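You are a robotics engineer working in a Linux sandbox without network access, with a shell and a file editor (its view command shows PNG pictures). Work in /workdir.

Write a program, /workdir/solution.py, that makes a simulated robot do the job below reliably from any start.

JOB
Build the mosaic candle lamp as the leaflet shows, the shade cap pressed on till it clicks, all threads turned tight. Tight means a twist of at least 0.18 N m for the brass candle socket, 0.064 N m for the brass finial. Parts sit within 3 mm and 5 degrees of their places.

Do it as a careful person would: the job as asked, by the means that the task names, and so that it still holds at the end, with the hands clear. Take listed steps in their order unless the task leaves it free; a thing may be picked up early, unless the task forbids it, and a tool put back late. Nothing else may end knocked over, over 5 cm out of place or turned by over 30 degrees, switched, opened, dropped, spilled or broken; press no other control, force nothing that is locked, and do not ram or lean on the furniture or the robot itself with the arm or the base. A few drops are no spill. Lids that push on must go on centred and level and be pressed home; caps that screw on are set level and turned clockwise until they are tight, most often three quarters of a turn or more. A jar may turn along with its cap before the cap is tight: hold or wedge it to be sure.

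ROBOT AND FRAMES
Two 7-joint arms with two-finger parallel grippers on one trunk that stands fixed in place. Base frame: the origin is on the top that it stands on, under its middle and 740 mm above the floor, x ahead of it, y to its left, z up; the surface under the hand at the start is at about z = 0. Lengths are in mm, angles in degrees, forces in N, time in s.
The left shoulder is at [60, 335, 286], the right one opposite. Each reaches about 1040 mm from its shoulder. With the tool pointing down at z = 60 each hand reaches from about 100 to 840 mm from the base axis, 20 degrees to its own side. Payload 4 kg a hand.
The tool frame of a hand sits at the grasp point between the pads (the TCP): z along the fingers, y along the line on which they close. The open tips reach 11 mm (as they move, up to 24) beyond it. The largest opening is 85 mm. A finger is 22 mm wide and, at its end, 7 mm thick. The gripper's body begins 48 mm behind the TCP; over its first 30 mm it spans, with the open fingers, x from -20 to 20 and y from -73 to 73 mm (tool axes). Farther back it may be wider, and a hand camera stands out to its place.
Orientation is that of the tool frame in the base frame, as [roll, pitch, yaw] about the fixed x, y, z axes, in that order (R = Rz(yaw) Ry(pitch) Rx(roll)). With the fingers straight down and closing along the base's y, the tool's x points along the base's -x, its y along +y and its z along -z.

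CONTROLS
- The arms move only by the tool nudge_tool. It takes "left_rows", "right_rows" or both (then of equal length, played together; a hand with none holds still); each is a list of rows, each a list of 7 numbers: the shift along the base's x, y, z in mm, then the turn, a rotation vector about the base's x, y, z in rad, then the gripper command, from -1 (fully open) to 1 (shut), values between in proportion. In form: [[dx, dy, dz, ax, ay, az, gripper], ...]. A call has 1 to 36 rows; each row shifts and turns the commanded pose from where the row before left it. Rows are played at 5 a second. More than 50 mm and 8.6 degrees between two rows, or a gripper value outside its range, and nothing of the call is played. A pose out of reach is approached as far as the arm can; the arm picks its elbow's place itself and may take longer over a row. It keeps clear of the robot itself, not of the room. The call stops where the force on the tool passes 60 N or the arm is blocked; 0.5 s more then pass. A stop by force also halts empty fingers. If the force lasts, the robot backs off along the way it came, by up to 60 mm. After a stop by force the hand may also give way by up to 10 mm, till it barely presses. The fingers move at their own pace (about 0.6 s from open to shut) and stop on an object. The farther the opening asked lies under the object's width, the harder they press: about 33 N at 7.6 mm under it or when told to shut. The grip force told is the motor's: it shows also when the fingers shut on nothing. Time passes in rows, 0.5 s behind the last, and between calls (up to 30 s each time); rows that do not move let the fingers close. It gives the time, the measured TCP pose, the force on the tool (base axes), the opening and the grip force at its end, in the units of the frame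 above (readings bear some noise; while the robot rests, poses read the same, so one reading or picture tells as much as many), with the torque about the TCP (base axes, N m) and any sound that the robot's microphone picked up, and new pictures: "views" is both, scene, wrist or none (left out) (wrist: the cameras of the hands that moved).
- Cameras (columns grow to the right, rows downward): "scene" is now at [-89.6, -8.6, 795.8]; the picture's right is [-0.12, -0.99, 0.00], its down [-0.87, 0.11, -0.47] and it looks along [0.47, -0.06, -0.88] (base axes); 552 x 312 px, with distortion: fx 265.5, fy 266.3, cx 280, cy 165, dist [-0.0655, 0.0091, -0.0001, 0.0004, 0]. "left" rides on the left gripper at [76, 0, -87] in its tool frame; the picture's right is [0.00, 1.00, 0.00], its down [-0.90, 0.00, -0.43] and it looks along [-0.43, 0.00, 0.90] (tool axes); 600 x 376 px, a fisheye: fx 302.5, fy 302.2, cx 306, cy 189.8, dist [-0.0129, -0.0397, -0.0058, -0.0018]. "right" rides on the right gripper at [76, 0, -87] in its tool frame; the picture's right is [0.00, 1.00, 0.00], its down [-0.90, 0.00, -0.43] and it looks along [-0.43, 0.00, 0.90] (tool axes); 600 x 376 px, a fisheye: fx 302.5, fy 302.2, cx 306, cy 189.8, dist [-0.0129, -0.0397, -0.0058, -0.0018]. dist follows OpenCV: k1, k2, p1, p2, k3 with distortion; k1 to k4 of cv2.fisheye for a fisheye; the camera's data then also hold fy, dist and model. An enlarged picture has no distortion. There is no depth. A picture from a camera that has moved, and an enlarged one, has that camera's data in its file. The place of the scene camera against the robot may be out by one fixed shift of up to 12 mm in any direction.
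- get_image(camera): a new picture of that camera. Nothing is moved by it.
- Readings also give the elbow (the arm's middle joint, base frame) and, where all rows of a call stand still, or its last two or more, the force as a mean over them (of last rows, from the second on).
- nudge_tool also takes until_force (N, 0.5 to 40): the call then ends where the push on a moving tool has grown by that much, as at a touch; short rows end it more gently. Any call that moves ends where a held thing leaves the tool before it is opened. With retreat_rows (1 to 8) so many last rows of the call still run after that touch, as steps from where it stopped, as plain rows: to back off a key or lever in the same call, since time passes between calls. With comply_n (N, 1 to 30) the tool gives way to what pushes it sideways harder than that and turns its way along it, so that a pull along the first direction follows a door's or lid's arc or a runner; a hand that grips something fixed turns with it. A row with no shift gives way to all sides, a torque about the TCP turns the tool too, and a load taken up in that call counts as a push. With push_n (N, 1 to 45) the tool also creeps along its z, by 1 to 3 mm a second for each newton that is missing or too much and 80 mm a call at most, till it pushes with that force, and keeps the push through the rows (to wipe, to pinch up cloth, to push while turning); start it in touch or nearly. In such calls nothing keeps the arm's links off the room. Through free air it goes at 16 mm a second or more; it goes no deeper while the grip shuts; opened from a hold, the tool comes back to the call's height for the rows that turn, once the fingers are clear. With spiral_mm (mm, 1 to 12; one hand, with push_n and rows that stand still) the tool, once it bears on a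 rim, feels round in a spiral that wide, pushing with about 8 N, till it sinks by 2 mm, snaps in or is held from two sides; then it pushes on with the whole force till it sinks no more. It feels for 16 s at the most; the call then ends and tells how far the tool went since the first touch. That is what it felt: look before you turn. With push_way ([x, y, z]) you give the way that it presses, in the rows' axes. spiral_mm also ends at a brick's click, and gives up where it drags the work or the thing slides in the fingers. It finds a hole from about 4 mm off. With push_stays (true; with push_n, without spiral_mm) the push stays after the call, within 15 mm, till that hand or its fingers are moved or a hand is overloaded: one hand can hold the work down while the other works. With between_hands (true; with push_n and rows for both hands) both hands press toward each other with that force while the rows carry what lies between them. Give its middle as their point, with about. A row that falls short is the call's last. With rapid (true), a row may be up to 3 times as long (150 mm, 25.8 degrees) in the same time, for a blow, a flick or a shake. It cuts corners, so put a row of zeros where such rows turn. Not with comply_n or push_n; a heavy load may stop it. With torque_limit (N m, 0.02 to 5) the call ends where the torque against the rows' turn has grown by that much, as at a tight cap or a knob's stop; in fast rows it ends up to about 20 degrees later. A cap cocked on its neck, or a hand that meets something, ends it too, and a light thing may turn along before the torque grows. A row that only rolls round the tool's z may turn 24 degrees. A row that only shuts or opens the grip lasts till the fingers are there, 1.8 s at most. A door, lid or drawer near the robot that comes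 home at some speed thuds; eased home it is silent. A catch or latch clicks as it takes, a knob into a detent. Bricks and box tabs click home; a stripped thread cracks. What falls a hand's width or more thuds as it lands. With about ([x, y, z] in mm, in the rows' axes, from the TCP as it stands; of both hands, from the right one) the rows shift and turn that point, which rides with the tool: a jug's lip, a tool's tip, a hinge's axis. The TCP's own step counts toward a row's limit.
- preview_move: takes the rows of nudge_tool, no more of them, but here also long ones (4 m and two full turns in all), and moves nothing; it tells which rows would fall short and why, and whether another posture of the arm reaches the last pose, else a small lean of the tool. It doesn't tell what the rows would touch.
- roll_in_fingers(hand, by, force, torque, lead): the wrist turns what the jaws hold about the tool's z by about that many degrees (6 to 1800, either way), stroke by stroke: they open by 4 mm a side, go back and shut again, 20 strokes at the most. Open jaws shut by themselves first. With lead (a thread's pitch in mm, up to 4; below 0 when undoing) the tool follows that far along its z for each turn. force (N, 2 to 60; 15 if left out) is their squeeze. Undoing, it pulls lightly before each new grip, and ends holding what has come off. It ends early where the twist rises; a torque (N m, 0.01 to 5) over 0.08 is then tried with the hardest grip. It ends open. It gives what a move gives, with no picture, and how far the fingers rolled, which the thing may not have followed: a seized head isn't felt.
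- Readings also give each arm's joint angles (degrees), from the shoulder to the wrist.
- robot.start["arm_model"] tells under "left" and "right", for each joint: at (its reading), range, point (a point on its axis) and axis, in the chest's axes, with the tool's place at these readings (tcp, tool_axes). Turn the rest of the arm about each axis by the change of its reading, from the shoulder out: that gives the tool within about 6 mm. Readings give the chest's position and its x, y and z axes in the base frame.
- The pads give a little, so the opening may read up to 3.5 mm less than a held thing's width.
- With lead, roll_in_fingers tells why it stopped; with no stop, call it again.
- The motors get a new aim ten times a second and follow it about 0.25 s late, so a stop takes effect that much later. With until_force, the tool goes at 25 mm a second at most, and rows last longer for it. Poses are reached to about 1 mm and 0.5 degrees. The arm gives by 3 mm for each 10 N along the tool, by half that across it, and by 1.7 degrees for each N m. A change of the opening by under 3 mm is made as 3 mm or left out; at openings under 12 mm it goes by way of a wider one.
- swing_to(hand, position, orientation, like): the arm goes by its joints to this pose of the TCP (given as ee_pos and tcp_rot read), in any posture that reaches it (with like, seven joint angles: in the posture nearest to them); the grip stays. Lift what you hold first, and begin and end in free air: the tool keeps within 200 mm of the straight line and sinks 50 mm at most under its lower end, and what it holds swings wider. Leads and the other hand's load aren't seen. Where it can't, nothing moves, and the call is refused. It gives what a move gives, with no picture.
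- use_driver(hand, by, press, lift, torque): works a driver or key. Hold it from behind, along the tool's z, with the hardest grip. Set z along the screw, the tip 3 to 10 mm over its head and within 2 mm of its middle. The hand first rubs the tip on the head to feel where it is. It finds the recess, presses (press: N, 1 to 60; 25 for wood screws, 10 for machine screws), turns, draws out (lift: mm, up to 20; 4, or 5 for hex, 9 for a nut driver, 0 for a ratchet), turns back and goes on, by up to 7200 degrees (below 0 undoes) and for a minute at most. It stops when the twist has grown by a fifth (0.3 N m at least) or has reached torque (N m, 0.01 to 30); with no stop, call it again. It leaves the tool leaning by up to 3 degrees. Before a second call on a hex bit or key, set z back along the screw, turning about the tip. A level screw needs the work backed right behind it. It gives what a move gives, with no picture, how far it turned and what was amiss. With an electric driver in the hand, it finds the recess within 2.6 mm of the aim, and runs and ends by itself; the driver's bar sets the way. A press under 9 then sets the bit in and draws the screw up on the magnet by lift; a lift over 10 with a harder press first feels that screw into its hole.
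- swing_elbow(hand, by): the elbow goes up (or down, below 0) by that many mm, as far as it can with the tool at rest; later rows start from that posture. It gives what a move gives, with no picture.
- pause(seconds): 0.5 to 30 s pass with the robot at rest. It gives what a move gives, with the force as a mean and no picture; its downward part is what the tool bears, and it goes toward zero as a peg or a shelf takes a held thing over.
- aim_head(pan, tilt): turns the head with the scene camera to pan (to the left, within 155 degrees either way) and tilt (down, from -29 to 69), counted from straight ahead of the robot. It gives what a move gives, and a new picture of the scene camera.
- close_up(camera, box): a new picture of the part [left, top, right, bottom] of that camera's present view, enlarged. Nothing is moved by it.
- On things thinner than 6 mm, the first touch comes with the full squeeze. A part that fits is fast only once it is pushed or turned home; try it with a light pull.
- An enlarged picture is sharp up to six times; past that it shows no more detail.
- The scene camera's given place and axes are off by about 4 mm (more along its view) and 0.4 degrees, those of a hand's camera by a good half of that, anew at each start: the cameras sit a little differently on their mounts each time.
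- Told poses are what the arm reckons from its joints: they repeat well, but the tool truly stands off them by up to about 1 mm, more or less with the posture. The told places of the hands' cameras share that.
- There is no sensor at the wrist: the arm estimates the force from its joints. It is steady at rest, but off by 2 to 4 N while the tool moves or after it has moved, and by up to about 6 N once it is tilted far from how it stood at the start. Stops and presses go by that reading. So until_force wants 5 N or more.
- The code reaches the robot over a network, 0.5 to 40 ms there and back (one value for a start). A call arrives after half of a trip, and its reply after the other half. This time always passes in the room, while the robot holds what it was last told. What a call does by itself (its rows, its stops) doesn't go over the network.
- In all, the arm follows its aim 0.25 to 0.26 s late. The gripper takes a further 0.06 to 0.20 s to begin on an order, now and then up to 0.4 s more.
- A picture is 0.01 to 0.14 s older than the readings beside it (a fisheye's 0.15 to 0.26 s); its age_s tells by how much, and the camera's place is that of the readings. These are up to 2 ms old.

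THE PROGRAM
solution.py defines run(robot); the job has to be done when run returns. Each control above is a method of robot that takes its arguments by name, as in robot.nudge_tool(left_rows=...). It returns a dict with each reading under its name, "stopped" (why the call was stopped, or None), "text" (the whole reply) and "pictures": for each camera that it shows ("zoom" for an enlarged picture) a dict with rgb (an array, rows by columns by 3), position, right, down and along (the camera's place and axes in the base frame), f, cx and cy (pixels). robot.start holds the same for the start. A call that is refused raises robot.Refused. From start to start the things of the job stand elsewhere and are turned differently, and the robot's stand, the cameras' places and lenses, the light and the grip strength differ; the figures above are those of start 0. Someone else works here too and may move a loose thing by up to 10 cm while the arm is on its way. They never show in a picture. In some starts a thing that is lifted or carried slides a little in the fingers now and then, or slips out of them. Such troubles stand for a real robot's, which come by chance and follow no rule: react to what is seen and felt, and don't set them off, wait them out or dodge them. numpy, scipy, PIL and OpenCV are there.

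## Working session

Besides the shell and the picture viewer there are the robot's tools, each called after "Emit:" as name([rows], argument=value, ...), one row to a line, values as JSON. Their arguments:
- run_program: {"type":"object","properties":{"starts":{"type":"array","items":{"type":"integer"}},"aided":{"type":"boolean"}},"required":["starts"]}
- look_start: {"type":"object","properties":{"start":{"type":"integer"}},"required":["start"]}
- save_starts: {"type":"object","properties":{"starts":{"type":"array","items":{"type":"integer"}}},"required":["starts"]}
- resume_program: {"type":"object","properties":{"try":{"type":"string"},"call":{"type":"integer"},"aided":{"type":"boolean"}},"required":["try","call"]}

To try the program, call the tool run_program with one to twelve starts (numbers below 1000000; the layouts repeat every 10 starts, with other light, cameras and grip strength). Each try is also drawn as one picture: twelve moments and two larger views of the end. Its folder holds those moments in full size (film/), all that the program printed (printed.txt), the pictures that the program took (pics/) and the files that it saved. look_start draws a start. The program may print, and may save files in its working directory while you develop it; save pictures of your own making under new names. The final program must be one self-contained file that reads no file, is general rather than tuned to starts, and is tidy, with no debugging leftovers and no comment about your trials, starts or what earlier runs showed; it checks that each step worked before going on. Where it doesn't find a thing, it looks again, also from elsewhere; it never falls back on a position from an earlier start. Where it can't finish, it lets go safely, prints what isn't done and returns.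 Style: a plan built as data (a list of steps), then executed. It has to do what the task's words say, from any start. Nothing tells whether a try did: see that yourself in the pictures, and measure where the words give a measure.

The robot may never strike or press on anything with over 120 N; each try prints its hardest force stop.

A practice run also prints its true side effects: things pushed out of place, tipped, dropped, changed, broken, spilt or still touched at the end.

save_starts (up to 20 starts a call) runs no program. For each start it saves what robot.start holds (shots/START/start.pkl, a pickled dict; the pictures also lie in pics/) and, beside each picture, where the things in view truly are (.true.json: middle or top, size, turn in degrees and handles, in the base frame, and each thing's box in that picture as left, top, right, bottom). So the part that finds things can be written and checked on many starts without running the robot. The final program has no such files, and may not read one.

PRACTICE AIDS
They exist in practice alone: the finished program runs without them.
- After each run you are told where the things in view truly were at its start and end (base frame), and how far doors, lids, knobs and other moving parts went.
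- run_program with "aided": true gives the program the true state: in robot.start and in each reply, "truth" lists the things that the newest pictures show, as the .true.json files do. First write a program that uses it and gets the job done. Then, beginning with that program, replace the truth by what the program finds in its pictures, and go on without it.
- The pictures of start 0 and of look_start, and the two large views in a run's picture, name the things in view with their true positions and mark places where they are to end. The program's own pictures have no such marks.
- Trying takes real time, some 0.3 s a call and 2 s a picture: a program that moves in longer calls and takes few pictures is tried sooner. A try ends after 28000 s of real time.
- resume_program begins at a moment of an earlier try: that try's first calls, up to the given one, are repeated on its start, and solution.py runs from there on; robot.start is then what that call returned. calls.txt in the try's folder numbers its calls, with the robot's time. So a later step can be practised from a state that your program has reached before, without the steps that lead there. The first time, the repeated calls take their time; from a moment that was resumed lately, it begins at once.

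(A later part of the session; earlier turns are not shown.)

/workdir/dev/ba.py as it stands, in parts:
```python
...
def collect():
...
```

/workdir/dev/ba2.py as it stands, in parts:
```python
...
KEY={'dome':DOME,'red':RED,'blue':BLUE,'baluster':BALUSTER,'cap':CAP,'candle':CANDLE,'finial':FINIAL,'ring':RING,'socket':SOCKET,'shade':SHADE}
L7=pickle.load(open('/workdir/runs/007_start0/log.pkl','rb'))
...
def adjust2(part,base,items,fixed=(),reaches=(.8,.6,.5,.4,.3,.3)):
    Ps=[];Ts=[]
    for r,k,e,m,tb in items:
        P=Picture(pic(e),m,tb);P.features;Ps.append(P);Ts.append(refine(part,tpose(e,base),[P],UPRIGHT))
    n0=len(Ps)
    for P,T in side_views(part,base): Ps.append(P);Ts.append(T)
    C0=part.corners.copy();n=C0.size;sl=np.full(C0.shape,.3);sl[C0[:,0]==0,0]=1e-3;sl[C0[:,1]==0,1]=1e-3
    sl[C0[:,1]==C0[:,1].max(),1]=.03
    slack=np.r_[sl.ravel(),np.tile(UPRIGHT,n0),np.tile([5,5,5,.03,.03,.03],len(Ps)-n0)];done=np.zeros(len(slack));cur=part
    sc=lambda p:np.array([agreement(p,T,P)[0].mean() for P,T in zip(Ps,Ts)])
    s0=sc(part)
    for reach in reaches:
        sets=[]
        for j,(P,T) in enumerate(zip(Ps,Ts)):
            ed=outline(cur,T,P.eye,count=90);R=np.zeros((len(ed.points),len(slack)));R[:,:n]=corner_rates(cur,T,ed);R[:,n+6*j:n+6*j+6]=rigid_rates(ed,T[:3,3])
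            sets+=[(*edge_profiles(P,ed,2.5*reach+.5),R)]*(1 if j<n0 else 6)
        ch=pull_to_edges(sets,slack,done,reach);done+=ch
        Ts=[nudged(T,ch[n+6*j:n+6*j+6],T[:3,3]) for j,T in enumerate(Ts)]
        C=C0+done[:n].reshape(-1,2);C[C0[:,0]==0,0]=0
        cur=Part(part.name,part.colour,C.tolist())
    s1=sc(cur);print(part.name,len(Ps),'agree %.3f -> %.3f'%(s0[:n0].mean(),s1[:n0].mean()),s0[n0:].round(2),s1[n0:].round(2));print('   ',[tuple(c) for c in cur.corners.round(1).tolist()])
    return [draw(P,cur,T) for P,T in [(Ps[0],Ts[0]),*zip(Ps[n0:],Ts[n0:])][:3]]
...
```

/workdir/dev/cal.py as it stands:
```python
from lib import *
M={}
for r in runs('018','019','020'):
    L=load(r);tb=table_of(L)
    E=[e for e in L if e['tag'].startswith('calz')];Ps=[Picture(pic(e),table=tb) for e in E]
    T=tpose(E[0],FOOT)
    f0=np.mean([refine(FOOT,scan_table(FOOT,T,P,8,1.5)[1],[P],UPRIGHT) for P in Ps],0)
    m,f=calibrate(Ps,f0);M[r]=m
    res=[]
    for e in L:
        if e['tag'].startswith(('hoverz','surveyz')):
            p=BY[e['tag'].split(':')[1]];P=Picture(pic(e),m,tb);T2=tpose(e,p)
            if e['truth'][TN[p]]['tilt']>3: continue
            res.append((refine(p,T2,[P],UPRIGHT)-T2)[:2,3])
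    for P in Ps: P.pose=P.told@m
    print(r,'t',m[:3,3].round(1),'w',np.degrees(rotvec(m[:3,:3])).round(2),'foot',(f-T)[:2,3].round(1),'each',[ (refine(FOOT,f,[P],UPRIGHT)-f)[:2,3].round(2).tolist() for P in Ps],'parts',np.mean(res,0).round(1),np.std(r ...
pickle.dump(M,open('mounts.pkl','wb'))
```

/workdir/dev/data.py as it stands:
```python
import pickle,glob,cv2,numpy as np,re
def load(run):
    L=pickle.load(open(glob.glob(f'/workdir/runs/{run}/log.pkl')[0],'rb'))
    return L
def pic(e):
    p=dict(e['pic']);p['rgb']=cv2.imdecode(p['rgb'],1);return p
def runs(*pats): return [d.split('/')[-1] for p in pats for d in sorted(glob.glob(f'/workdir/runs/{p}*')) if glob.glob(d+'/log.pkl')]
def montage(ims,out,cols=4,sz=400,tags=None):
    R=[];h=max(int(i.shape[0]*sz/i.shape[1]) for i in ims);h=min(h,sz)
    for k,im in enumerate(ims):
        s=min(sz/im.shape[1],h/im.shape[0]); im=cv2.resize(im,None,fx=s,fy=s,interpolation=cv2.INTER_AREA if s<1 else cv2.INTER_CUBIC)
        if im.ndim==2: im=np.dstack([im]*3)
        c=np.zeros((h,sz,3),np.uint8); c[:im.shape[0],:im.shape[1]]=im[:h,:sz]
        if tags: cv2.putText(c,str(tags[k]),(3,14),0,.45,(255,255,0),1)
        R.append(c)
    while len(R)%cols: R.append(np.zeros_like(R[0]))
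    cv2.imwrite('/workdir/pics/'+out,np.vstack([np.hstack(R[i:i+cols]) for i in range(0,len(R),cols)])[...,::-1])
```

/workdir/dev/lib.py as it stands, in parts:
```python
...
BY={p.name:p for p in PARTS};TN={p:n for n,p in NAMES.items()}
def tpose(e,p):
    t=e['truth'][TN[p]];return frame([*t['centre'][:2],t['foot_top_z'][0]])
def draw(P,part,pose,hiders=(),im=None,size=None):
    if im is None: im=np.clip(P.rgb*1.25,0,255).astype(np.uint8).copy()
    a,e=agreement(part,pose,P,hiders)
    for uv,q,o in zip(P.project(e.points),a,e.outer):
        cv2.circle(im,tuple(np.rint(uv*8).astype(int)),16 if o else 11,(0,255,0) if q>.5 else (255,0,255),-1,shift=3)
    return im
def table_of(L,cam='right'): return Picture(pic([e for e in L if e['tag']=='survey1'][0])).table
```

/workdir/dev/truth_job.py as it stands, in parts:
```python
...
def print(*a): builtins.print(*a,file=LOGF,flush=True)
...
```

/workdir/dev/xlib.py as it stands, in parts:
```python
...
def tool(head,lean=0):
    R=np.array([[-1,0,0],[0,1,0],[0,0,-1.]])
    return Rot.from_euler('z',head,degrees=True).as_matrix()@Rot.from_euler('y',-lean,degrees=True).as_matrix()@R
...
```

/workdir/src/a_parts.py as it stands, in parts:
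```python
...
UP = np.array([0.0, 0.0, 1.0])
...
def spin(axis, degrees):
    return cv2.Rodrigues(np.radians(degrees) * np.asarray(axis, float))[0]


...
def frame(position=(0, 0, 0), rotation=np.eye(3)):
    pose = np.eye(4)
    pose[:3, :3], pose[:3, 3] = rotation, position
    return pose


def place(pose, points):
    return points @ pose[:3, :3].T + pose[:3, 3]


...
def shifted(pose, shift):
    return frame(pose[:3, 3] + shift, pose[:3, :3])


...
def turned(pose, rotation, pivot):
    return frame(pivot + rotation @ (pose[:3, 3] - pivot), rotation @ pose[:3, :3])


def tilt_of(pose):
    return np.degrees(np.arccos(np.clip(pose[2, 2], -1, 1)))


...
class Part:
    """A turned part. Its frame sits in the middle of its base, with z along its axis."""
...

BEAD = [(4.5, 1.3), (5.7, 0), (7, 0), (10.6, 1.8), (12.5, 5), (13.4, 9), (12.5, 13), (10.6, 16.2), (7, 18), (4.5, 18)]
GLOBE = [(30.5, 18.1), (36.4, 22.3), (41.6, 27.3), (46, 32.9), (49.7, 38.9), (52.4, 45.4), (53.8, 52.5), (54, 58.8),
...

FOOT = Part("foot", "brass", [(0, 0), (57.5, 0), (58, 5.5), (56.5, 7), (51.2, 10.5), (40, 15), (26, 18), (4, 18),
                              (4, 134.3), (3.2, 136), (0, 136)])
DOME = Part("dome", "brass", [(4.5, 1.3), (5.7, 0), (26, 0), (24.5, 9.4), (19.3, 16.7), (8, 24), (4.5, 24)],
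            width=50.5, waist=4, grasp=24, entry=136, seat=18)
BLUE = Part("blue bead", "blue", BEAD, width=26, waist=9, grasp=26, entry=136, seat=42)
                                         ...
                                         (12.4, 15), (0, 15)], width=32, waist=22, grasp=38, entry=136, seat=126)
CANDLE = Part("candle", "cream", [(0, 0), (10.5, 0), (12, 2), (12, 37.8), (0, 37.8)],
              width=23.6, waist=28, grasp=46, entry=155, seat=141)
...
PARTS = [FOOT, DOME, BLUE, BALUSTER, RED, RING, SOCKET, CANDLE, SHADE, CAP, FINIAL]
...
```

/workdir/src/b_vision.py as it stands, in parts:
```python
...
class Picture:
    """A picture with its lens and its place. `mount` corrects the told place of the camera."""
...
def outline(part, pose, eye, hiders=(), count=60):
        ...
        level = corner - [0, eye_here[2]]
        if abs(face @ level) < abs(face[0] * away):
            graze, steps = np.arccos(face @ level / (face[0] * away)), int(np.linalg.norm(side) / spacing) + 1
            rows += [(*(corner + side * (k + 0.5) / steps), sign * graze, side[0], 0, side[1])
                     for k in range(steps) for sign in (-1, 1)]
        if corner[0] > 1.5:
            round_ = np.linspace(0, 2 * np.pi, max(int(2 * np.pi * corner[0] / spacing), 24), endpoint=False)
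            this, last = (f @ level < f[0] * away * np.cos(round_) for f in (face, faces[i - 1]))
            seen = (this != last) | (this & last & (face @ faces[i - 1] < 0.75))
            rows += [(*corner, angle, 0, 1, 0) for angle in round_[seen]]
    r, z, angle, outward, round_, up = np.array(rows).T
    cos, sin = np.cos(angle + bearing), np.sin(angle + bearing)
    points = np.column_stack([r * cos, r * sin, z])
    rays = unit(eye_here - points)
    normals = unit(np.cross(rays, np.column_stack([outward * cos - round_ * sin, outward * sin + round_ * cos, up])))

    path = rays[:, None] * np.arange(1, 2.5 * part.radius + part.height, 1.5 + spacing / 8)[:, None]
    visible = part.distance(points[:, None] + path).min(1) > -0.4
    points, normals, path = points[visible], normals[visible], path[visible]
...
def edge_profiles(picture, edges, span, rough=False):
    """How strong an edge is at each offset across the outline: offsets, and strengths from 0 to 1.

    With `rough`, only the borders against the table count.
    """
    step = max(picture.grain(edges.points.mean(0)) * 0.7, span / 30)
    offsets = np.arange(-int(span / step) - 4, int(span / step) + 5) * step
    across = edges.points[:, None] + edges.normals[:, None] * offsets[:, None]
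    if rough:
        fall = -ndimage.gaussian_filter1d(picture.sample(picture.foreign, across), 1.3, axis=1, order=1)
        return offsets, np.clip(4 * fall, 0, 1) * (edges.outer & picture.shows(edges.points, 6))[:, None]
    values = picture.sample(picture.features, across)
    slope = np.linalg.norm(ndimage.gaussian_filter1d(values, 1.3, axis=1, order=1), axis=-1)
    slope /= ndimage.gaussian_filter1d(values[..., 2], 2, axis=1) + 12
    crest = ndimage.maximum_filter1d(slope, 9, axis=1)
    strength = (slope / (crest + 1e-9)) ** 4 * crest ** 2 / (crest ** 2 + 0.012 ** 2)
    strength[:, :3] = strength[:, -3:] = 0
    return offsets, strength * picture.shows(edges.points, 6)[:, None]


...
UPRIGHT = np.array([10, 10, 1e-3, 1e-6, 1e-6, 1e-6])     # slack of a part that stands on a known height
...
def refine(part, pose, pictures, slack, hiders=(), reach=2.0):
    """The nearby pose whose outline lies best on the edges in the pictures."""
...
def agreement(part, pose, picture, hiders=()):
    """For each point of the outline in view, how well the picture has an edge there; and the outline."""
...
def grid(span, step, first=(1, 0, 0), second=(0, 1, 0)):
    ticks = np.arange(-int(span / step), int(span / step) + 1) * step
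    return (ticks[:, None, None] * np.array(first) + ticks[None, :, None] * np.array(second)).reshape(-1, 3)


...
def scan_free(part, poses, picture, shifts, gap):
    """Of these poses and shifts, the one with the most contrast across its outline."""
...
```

```bash
cd /workdir/dev && python - <<'EOF'
s=open('/workdir/src/b_vision.py').read()
s=s.replace("offsets = np.arange(-int(span / step) - 4, int(span / step) + 5) * step","offsets = np.arange(-int(span / step) - 10, int(span / step) + 11) * step")
s=s.replace("""    crest = ndimage.maximum_filter1d(slope, 9, axis=1)
    strength = (slope / (crest + 1e-9)) ** 4 * crest ** 2 / (crest ** 2 + 0.012 ** 2)
""","""    crest = ndimage.maximum_filter1d(slope, 9, axis=1)
    peak = slope - ndimage.grey_opening(slope, (1, 15))
    strength = (slope / (crest + 1e-9)) ** 4 * peak ** 2 / (peak ** 2 + 0.035 ** 2)
""")
open('/workdir/src/b_vision.py','w').write(s)
EOF
python cal.py; cat > ba3.py <<'EOF'
import ba2
from ba2 import *
ba2.side_views=lambda a,b:[]
D=collect();rng=np.random.default_rng(0);ims=[]
for p in PARTS:
    if p is BLUE: continue
    it=[x for x in D[p.name] if x[1]!='onz'];it=[it[i] for i in rng.permutation(len(it))[:36]]
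    ims+=adjust2(Part(p.name,p.colour,p.section),p,it)
montage(ims,'m.png',5,380)
EOF
python ba3.py
```

```text
018_start1 t [ 2.4  2.8 -1.7] w [-0.07 -0.24 -0.13] foot [ 0.1 -0.6] each [[0.35, -0.16], [-0.16, 0.26], [-0.0, -0.38]] parts [0.5 0. ] [0.59 0.78]
019_start2 t [-1.8  0.8 -5.2] w [-0.02 -0.04  0.01] foot [-1.4  0.3] each [[-0.03, 0.04], [-0.05, -0.07], [0.06, -0.02]] parts [-1.2  1.2] [0.45 0.68]
019_start5 t [-0.9  3.5  0.6] w [0.11 0.03 0.01] foot [-0.9 -0.9] each [[-0.01, -0.04], [0.09, 0.06], [-0.06, 0.05]] parts [-0.4 -0.5] [0.69 0.63]
019_start7 t [ 2.6  2.7 -6.2] w [-0.06 -0.22 -0.11] foot [-1.7 -0.6] each [[0.24, 0.0], [-0.26, 0.06], [0.09, -0.3]] parts [-2.  -0.1] [0.52 0.56]
019_start8 t [0.4 0.5 0.2] w [0.19 0.14 0.05] foot [-0.9  1.2] each [[-0.08, 0.02], [0.06, -0.03], [-0.01, 0.09]] parts [-0.5  1.8] [0.8  0.72]
020_start110 t [-2.1  2.9 -7.6] w [ 0.12 -0.11 -0.03] foot [-0.8 -2.1] each [[-0.01, 0.07], [-0.13, -0.09], [0.08, -0.07]] parts [-0.2 -1.5] [0.52 0.69]
020_start211 t [2.2 1.2 2.2] w [-0.37  0.09  0.04] foot [1.8 1.4] each [[0.02, 0.06], [-0.14, -0.05], [0.07, -0.1]] parts [1.6 1. ] [0.59 0.67]
020_start3 t [ 0.  -2.3 -3. ] w [-0.05  0.12  0.07] foot [ 0.4 -1.3] each [[-0.1, 0.12], [-0.23, -0.31], [0.11, -0.02]] parts [ 0.8 -1.7] [0.44 0.61]
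020_start312 t [-0.2  1.2 -0.8] w [ 0.32 -0.26 -0.14] foot [-1.3 -1.1] each [[-0.05, 0.0], [0.03, -0.02], [-0.01, 0.04]] parts [-1.1 -0.6] [0.53 0.7 ]
020_start4 t [ 1.5  0.  -2.9] w [-0.09 -0.12 -0.03] foot [ 0.4 -0.1] each [[0.2, -0.1], [-0.03, 0.16], [-0.02, -0.18]] parts [1.3 0. ] [0.45 0.78]
020_start413 t [2.5 1.2 2.6] w [0.15 0.16 0.04] foot [0.7 2.2] each [[-0.41, 0.11], [0.15, -0.22], [-0.07, 0.38]] parts [1.  2.3] [0.75 0.55]
020_start514 t [-0.1 -0.9 -2.1] w [ 0.01 -0.22 -0.11] foot [-1.9  0.5] each [[-0.05, 0.09], [-0.18, -0.16], [0.09, -0.05]] parts [-1.1  0.1] [0.48 0.42]
020_start6 t [-1.6 -0.1 -0.6] w [-0.09 -0.    0.02] foot [-1.4 -0.3] each [[-0.11, 0.02], [0.06, -0.06], [-0.04, 0.11]] parts [-1.4  0.3] [0.38 0.36]
020_start615 t [ 0.7  0.5 -0.3] w [0.15 0.19 0.05] foot [-0.5 -0.1] each [[-0.15, 0.03], [0.08, -0.09], [-0.03, 0.14]] parts [0.2 0.4] [0.93 0.52]
020_start716 t [-1.8  0.3  2.2] w [ 0.2  -0.16 -0.06] foot [0.2 1.5] each [[-0.14, 0.01], [0.12, -0.05], [-0.05, 0.16]] parts [0.5 1.6] [0.47 0.61]
020_start817 t [ 2.4  0.8 -2. ] w [ 0.23 -0.32 -0.19] foot [ 1.8 -1.4] each [[0.08, -0.02], [-0.06, 0.04], [0.02, -0.11]] parts [ 1.8 -1. ] [0.55 0.63]
020_start9 t [-0.1  0.3  2.7] w [ 0.02 -0.09 -0.02] foot [-1.  -1.7] each [[0.1, -0.02], [-0.06, 0.06], [0.03, -0.11]] parts [-0.5 -0.8] [0.49 0.54]
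foot 36 agree 0.849 -> 0.859 [] []
    [(0.0, 0.0), (56.9, 0.0), (57.9, 6.0), (56.5, 7.0), (51.2, 10.5), (40.0, 15.0), (26.0, 18.0), (3.9, 17.9), (4.0, 134.2), (3.4, 136.0), (0.0, 136.0)]
dome 36 agree 0.537 -> 0.666 [] []
    [(4.8, 1.4), (5.7, -0.0), (26.0, -0.0), (26.0, 9.0), (19.9, 17.2), (8.0, 24.0), (4.4, 24.0)]
baluster 36 agree 0.716 -> 0.704 [] []
    [(4.5, 1.3), (5.7, 0.0), (10.0, -0.0), (16.0, 10.5), (16.6, 16.5), (7.7, 31.0), (7.5, 37.0), (10.8, 40.4), (12.0, 44.3), (4.4, 44.3)]
red bead 36 agree 0.758 -> 0.786 [] []
    [(4.4, 1.6), (5.7, 0.0), (7.0, -0.0), (11.2, 1.5), (12.4, 5.0), (13.5, 9.5), (12.7, 12.9), (10.6, 16.2), (7.0, 18.0), (4.4, 18.0)]
shade ring 36 agree 0.698 -> 0.704 [] []
    [(4.8, 1.7), (5.3, -0.0), (28.0, 0.0), (29.1, 1.5), (29.2, 15.0), (27.2, 15.0), (26.6, 3.0), (4.4, 3.9)]
candle socket 36 agree 0.717 -> 0.714 [] []
    [(0.0, 12.0), (4.0, 12.0), (4.0, 1.3), (5.3, 0.0), (15.5, 0.0), (16.5, 29.0), (13.6, 29.0), (12.5, 14.8), (0.0, 15.0)]
candle 36 agree 0.694 -> 0.693 [] []
    [(0.0, 0.0), (10.5, 0.0), (12.0, 2.4), (12.0, 37.8), (0.0, 37.8)]
shade 36 agree 0.603 -> 0.624 [] []
    [(21.7, 0.0), (24.0, -0.0), (24.0, 14.0), (30.5, 18.1), (36.4, 22.3), (41.6, 27.3), (46.0, 32.9), (49.7, 38.9), (52.4, 45.4), (53.6, 52.6), (53.8, 58.7), (53.2, 65.5), (51.2, 72.8), (48.3, 78.5), (45.1, 84.9), (41.2, 90.7), (35.6, 95.3), (29.6, 99.5), (21.2, 102.9), (21.8, 118.0), (19.0, 118.0)]
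shade cap 36 agree 0.605 -> 0.620 [] []
    [(0.0, 13.0), (22.3, 12.0), (22.3, 1.5), (23.8, 0.0), (25.7, 0.0), (25.9, 13.5), (25.3, 15.0), (20.7, 22.1), (8.5, 27.3), (2.0, 26.9), (2.0, 37.0), (0.0, 37.0)]
finial 36 agree 0.519 -> 0.533 [] []
    [(0.0, 10.0), (2.6, 10.0), (2.6, 1.3), (3.8, 0.0), (10.0, 0.0), (10.2, 11.1), (11.7, 15.4), (12.3, 19.6), (9.5, 25.2), (0.9, 39.0), (0.0, 39.0)]
```

View /workdir/pics/m.png

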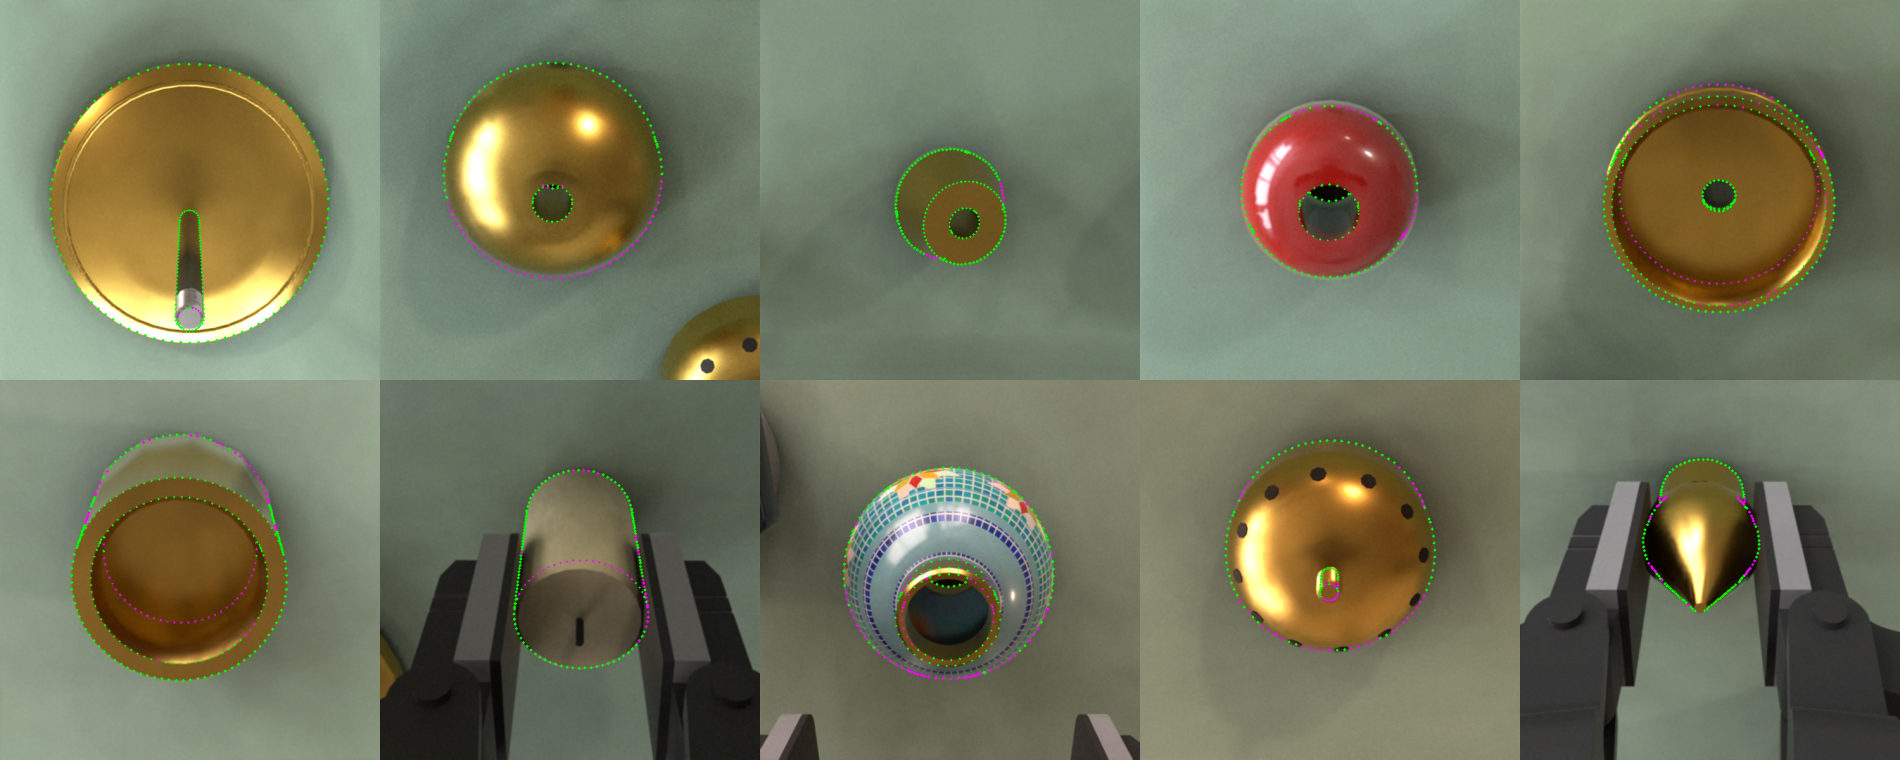

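```bash
cd /workdir/dev && python - <<'EOF'
s=open('/workdir/src/b_vision.py').read()
s=s.replace("""            seen = (this != last) | (this & last & (face @ faces[i - 1] < 0.75))
            rows += [(*corner, angle, 0, 1, 0) for angle in round_[seen]]
""","""            sharp = face @ faces[i - 1] < 0.75 and side @ faces[i - 1] < 0
            rows += [(*corner, angle, 0, 1, 0) for angle in round_[(this != last) | (this & last & sharp)]]
""")
open('/workdir/src/b_vision.py','w').write(s)
s=open('/workdir/src/a_parts.py').read()
s=s.replace("(26, 0), (24.5, 9.4), (19.3, 16.7), (8, 24)","(26, 0), (26, 9), (20, 17.2), (8, 24)")
s=s.replace("(0, 0), (57.5, 0), (58, 5.5), (56.5, 7)","(0, 0), (57, 0), (58, 6)").replace("(3.2, 136)","(3.4, 136)")
s=s.replace("(12, 2), (12, 37.8), (0, 37.8)","(12, 2), (12, 32), (11.4, 38.3), (0, 38.3)")
s=s.replace("(10.6, 1.8), (12.5, 5), (13.4, 9), (12.5, 13), (10.6, 16.2)","(10.9, 1.7), (12.7, 5), (13.5, 9), (12.7, 13), (10.9, 16.3)")
open('/workdir/src/a_parts.py','w').write(s)
EOF
python ba3.py | grep -A1 -E "^(candle |dome|foot|red)"; python cal.py >/dev/null
cat > held.py <<'EOF'
from lib import *
M=pickle.load(open('mounts.pkl','rb'))
import sys
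def nominal(tool,p): return tool@frame([0,0,p.grasp],spin([1,0,0],180))
def fit_held(p,tool,P,guess):
    x,y,z=tool[:3,:3].T
    c=place(guess,UP*p.waist)
    poses=[turned(guess,spin(y,a),c) for a in (-12,-6,0,6,12)]
    shifts=grid(8,.8,x,z)
    slack=np.r_[np.abs(x)*5+np.abs(z)*8+.7,np.abs(y)*.1+.004]
    C=[refine(p,q,[P],slack,reach=1.2) for q in scan_free(p,poses,P,shifts,.6)[:3]+[guess]]
    A=[agreement(p,q,P)[0].mean() for q in C]
    return C[int(np.argmax(A))],max(A)
res={};ims=[]
for r in runs('018','019','020'):
    L=load(r);tb=table_of(L)
    e=[e for e in L if e['tag']=='calz1'][0];T=tpose(e,FOOT);off=(refine(FOOT,T,[Picture(pic(e),M[r],tb)],UPRIGHT,reach=3)-T)[:3,3]
    for e in L:
        if e['tag'].startswith('heldz'):
            p=BY[e['tag'].split(':')[1]];P=Picture(pic(e),M[r],tb);T=shifted(tpose(e,p),off);g=nominal(e['tool'],p)
            q,a=fit_held(p,e['tool'],P,g);R=e['tool'][:3,:3]
            c=place(q,UP*p.height/2);err=np.r_[c[:2]-T[:2,3],q[2,3]-T[2,3]]@R
            res.setdefault(p.name,[]).append(np.r_[err,tilt_of(q),e['truth'][TN[p]]['tilt'],a,(T-g)[:3,3]@R])
            if np.abs(err[:2]).max()>1.2 or abs(err[2])>2.5: ims.append((draw(P,p,q),r[4:]+str(err.round(1))))
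np.set_printoptions(suppress=True,linewidth=150)
for k,v in res.items(): print('%-14s'%k,len(v),np.mean(v,0).round(2),np.std(v,0).round(2))
print(len(ims))
if ims: montage([i for i,t in ims[:20]],'m.png',5,380,[t for i,t in ims])
EOF
time python held.py
```

```text
foot 36 agree 0.865 -> 0.873 [] []
    [(0.0, 0.0), (56.7, 0.0), (57.8, 6.3), (51.2, 10.5), (40.0, 15.0), (26.0, 18.0), (3.9, 18.0), (4.0, 134.3), (3.5, 136.0), (0.0, 136.0)]
dome 36 agree 0.660 -> 0.670 [] []
    [(4.8, 1.4), (5.7, -0.0), (26.0, -0.0), (26.0, 8.2), (20.1, 17.1), (8.0, 24.0), (4.4, 24.0)]
--
red bead 36 agree 0.775 -> 0.787 [] []
    [(4.4, 1.6), (5.7, 0.0), (7.0, -0.0), (11.3, 1.5), (12.4, 5.1), (13.5, 9.5), (12.7, 12.9), (10.6, 16.2), (7.0, 18.0), (4.4, 18.0)]
--
candle socket 36 agree 0.766 -> 0.762 [] []
    [(0.0, 12.0), (4.0, 12.0), (4.0, 1.3), (5.3, 0.0), (15.5, 0.0), (16.5, 29.0), (13.6, 29.0), (11.9, 15.1), (0.0, 15.0)]
candle 36 agree 0.673 -> 0.708 [] []
    [(0.0, 0.0), (10.5, -0.0), (12.2, 1.2), (12.1, 32.4), (11.3, 38.3), (0.0, 38.3)]
dome           16 [-0.11  0.03 -0.56  0.69  0.    0.73 -0.17 -0.15  0.3 ] [0.62 0.48 0.43 0.24 0.   0.03 1.52 0.78 0.97]
blue bead      16 [ 0.24  0.14 -1.18  1.93  0.88  0.75 -0.14 -0.38 -0.17] [0.81 0.56 0.81 0.83 0.86 0.03 1.78 0.8  0.45]
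baluster       15 [ 1.03 -0.19 -1.48  1.77  0.33  0.74 -0.19 -0.06  0.23] [0.61 0.63 0.26 0.36 0.47 0.02 1.43 0.86 0.64]
red bead       15 [ 0.4  -0.04 -1.35  1.93  0.87  0.78 -0.56  0.02  0.1 ] [0.71 0.53 0.68 1.41 0.88 0.05 1.84 0.84 0.42]
shade ring     15 [-0.16  0.05 -0.88  0.27  0.13  0.78 -0.47 -0.22  0.16] [0.45 0.62 0.38 0.23 0.34 0.02 1.54 0.65 0.49]
candle socket  14 [-0.49  0.04 -0.45  0.78  0.21  0.72 -0.06 -0.25  0.17] [0.48 0.49 0.44 0.21 0.41 0.02 1.33 0.93 0.45]
candle         14 [-0.64  0.03  0.62  2.    0.64  0.85 -0.04 -0.15  0.19] [0.67 0.46 0.37 0.3  0.48 0.02 1.51 0.83 0.74]
shade          12 [-0.11 -0.72  2.05  3.22  0.42  0.66  0.33  0.01  0.99] [0.88 0.65 0.65 0.79 0.49 0.02 1.76 0.97 1.59]
shade cap      11 [-0.25 -0.1  -0.21  0.57  0.    0.71  0.02 -0.07  0.37] [0.6  0.53 0.23 0.23 0.   0.02 1.45 0.75 0.47]
finial         11 [ 3.08 -0.1  -4.68  4.67  0.09  0.63 -0.34 -0.26 -0.18] [1.03 0.49 1.95 0.8  0.29 0.04 1.33 0.55 0.46]
33
real	0m27.924s
user	0m26.904s
sys	0m0.190s
```

```bash
cd /workdir/dev && python -c "
from lib import *
L=pickle.load(open('/workdir/runs/007_start0/log.pkl','rb'))
for l in L[1:9]+L[21:25]: print(l[0],np.round(l[2],1),np.round(l[3],2).tolist(),np.round(l[1]['position'],1))
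L=load('020_start4');e=[e for e in L if e['tag']=='heldz:finial'][0];print(e['truth']['brass finial']);print(e['truth']['leaflet'])
"; grep -n "right_ee_pos\|side" ../runs/007_start0/printed.txt | head -20; head -30 ../runs/007_start0/calls.txt | cut -c1-250
```

```text
dome_own [ 670.1 -230.5  250.4] [[1.0, 0.01, 0.0], [0.01, -1.0, 0.0], [0.0, -0.0, -1.0]] [ 744.2 -229.3  337.9]
dome_ownz [ 670.1 -230.5  250.4] [[1.0, 0.01, 0.0], [0.01, -1.0, 0.0], [0.0, -0.0, -1.0]] [ 744.2 -229.3  337.9]
dome_side [449.7 200.4 199.7] [[0.0, 1.0, 0.0], [0.0, 0.0, -1.0], [-1.0, 0.0, -0.0]] [450.2 286.6 125.3]
dome_under [449.7 200.4 199.7] [[0.0, 1.0, 0.0], [0.0, 0.0, -1.0], [-1.0, 0.0, -0.0]] [450.2 286.6 125.2]
red_own [590.5 -65.  249.9] [[1.0, -0.0, 0.0], [0.0, -1.0, 0.0], [-0.0, -0.0, -1.0]] [664.8 -64.5 336.9]
red_ownz [590.5 -65.  249.9] [[1.0, -0.0, 0.0], [0.0, -1.0, 0.0], [-0.0, -0.0, -1.0]] [664.8 -64.5 336.8]
red_side [449.7 200.3 199.7] [[0.0, 1.0, 0.0], [0.0, 0.0, -1.0], [-1.0, 0.0, -0.0]] [450.2 286.5 125.3]
red_under [449.7 200.4 199.7] [[0.0, 1.0, 0.0], [0.0, 0.0, -1.0], [-1.0, 0.0, -0.0]] [450.2 286.6 125.3]
finial_own [338.3 -92.6 249.7] [[0.77, 0.64, -0.0], [0.64, -0.77, 0.0], [0.0, -0.0, -1.0]] [395.4 -43.5 336.3]
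finial_ownz [338.3 -92.6 249.7] [[0.77, 0.64, -0.0], [0.64, -0.77, 0.0], [0.0, -0.0, -1.0]] [395.5 -43.5 336.3]
finial_side [449.8 200.2 199.8] [[0.0, 1.0, 0.0], [0.0, 0.0, -1.0], [-1.0, 0.0, -0.0]] [450.3 286.4 125.3]
finial_under [449.8 200.2 199.8] [[0.0, 1.0, 0.0], [0.0, 0.0, -1.0], [-1.0, 0.0, -0.0]] [450.3 286.4 125.3]
{'name': 'brass finial', 'centre': [473.0, -125.0, 298.0], 'size': [25.0, 25.0, 39.0], 'yaw': -78.0, 'tilt': 0, 'foot_top_z': [279.0, 318.0]}
{'name': 'leaflet', 'centre': [409.0, -423.0, 133.0], 'size': [420.0, 193.0, 265.0], 'yaw': 132.0, 'tilt': 0, 'foot_top_z': [0.0, 265.0]}
10:side t 33.0 right [450.5, 60.2, 135.6] [179.9, 0.1, -90.0] F [-0.8, 0.4, 0.3] T [-0.08, -0.06, -0.01] w 49.6 32.8 q [42, 42, -5, 78, 4, 60, -138]  
16:side t 61.2 right [450.5, 59.8, 141.7] [180.0, 0.1, -89.8] F [-0.4, 0.2, 0.2] T [0.11, -0.14, 0.11] w 25.6 32.3 q [43, 41, -4, 78, 3, 61, -137]  
22:side t 89.3 right [450.2, 59.0, 138.1] [179.9, -0.1, -90.1] F [-1.5, 0.4, 0.0] T [-0.11, -0.16, 0.18] w 31.2 30.8 q [43, 42, -4, 78, 3, 61, -137]  
28:side t 117.7 right [449.4, 59.8, 130.0] [179.7, 0.0, -89.8] F [-0.4, 0.9, 0.5] T [-0.15, 0.01, 0.12] w 52.0 32.3 q [43, 42, -3, 78, 2, 60, -136]  
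34:side t 148.0 right [450.2, 59.6, 145.0] [180.0, 0.1, -90.0] F [-1.9, 0.5, -0.1] T [0.04, -0.23, 0.12] w 23.6 33.3 q [42, 41, -4, 78, 3, 62, -137]  
40:side t 176.5 right [450.1, 60.2, 134.9] [180.0, 0.1, -89.9] F [-2.6, -0.1, 0.0] T [-0.08, -0.12, 0.05] w 24.4 32.4 q [44, 42, -1, 78, 0, 60, -135]  
46:side t 204.1 right [450.1, 58.9, 138.3] [-179.8, 0.1, -90.4] F [-1.1, -0.3, 0.7] T [0.03, -0.09, 0.15] w 57.1 32.7 q [44, 41, -2, 78, 2, 60, -136]  
52:side t 230.7 right [450.3, 59.1, 140.4] [179.9, 0.0, -89.9] F [-1.6, 0.4, -0.2] T [0.09, -0.06, 0.06] w 25.6 32.7 q [42, 41, -4, 78, 3, 61, -137]  
58:side t 258.0 right [450.1, 59.7, 139.1] [-179.9, 0.1, -90.2] F [-1.4, -0.3, 0.4] T [0.06, -0.03, 0.11] w 31.6 33.5 q [43, 41, -3, 78, 2, 61, -136]  
64:side t 284.8 right [450.2, 60.3, 188.5] [179.7, 0.1, -90.0] F [-2.1, -1.1, -0.3] T [0.06, -0.21, 0.24] w 43.6 32.1 q [44, 38, -1, 74, 1, 68, -135]  
1 1.9 s nudge_tool
2 11.6 s swing_to
3 14.8 s nudge_tool
4 17.9 s nudge_tool
5 17.9 s get_image
6 19.8 s nudge_tool
7 21.5 s nudge_tool
8 22.5 s nudge_tool
9 23.8 s nudge_tool
10 25.7 s nudge_tool
11 25.7 s get_image
12 25.8 s close_up
13 28.5 s nudge_tool
14 31.6 s nudge_tool
15 33.0 s nudge_tool
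16 33.0 s close_up
17 34.8 s nudge_tool
18 34.8 s close_up
19 37.9 s nudge_tool
20 40.7 s nudge_tool
21 42.6 s nudge_tool
22 43.5 s nudge_tool
23 44.9 s nudge_tool
24 46.6 s nudge_tool
25 48.5 s nudge_tool
26 50.2 s nudge_tool
27 51.1 s nudge_tool
28 52.9 s nudge_tool
29 54.8 s nudge_tool
30 54.8 s get_image
```

```bash
cd /workdir/dev && cat > ba3.py <<'EOF'
import ba2
from ba2 import *
def side_views(part,base):
    out=[]
    for n,p,tcp,R in L7:
        k,v=(n.split('_')+[''])[:2]
        if v=='side' and KEY[k].section==base.section:
            P=Picture(p,table=np.zeros(2));T=frame([450,60,123-base.height/2])
            T=scan_free(part,[T],P,grid(16,.5,[1,0,0],[0,0,1]),.5)[0]
            for i in range(2): T=refine(part,T,[P],np.array([5,1,5,.01,.02,.01]),reach=1.)
            print(T[:3,3].round(1));out.append((P,T))
    return out[:1]
ba2.side_views=side_views
D=collect();rng=np.random.default_rng(0);ims=[]
for p in PARTS:
    if p in(BLUE,FOOT): continue
    it=[x for x in D[p.name] if x[1]!='onz'];it=[it[i] for i in rng.permutation(len(it))[:24]]
    ims+=adjust2(Part(p.name,p.colour,p.section),p,it)[1:]
montage(ims,'m.png',3,560)
EOF
sed -i 's/np.tile(\[5,5,5,.03,.03,.03\]/np.tile([5,1,5,.01,.02,.01]/' ba2.py; python ba3.py
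```

```text
[450.2  60.1 115.1]
dome 25 agree 0.658 -> 0.669 [0.76] [0.84]
    [(4.8, 1.4), (5.7, 0.0), (26.1, -0.0), (26.0, 8.7), (20.1, 17.0), (8.4, 24.0), (4.4, 24.0)]
[449.2  59.9 104.9]
baluster 25 agree 0.708 -> 0.702 [0.68] [0.82]
    [(4.4, 1.3), (5.7, 0.0), (9.8, 0.0), (16.0, 10.3), (16.6, 16.7), (8.0, 31.2), (7.7, 37.0), (10.8, 40.6), (12.0, 44.3), (4.4, 44.3)]
[449.7  59.2 117.9]
[449.4  58.9 123.2]
red bead 25 agree 0.774 -> 0.787 [0.64] [0.58]
    [(4.4, 1.5), (5.7, -0.0), (7.0, 0.0), (11.2, 1.5), (12.4, 5.1), (13.5, 9.4), (12.7, 12.9), (10.7, 16.2), (6.8, 18.0), (4.4, 18.0)]
[449.4  58.8 119.1]
shade ring 25 agree 0.773 -> 0.789 [0.78] [0.84]
    [(4.6, 1.2), (5.7, -0.0), (27.6, 0.0), (29.2, 1.4), (29.3, 15.0), (27.3, 15.0), (26.0, 3.7), (4.4, 3.9)]
[449.   57.5 110.7]
candle socket 25 agree 0.771 -> 0.767 [0.79] [0.8]
    [(0.0, 12.0), (4.0, 12.0), (4.0, 1.3), (5.3, 0.0), (15.5, 0.0), (16.6, 29.0), (13.6, 29.0), (12.2, 15.0), (0.0, 15.0)]
[449.2  57.2 106.1]
candle 25 agree 0.666 -> 0.707 [0.6] [0.56]
    [(0.0, 0.0), (10.3, 0.0), (12.1, 0.4), (12.1, 32.3), (11.3, 38.3), (0.0, 38.3)]
[448.7  58.9  64.8]
shade 25 agree 0.608 -> 0.616 [0.57] [0.63]
    [(21.8, 0.0), (23.8, 0.0), (23.9, 13.9), (30.3, 18.4), (36.2, 22.6), (41.7, 27.2), (46.3, 32.7), (49.8, 38.8), (52.5, 45.4), (53.8, 52.6), (53.9, 58.8), (53.3, 65.4), (51.2, 72.8), (48.3, 78.5), (45.2, 84.9), (40.9, 90.4), (35.4, 95.1), (29.5, 99.3), (21.1, 102.9), (21.8, 118.0), (19.1, 118.0)]
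[448.6  58.  107.4]
shade cap 25 agree 0.597 -> 0.614 [0.79] [0.83]
    [(0.0, 13.0), (22.3, 12.0), (22.3, 1.5), (23.8, 0.0), (25.8, 0.0), (26.0, 13.3), (25.3, 15.0), (20.8, 22.3), (8.4, 27.6), (1.7, 27.3), (2.0, 37.0), (0.0, 37.0)]
[449.4  59.1 108. ]
finial 25 agree 0.527 -> 0.531 [0.77] [0.79]
    [(0.0, 10.0), (2.6, 10.0), (2.6, 1.3), (3.8, 0.0), (10.0, 0.0), (10.0, 11.2), (11.6, 15.3), (12.3, 19.7), (9.8, 25.5), (0.8, 39.0), (0.0, 39.0)]
```

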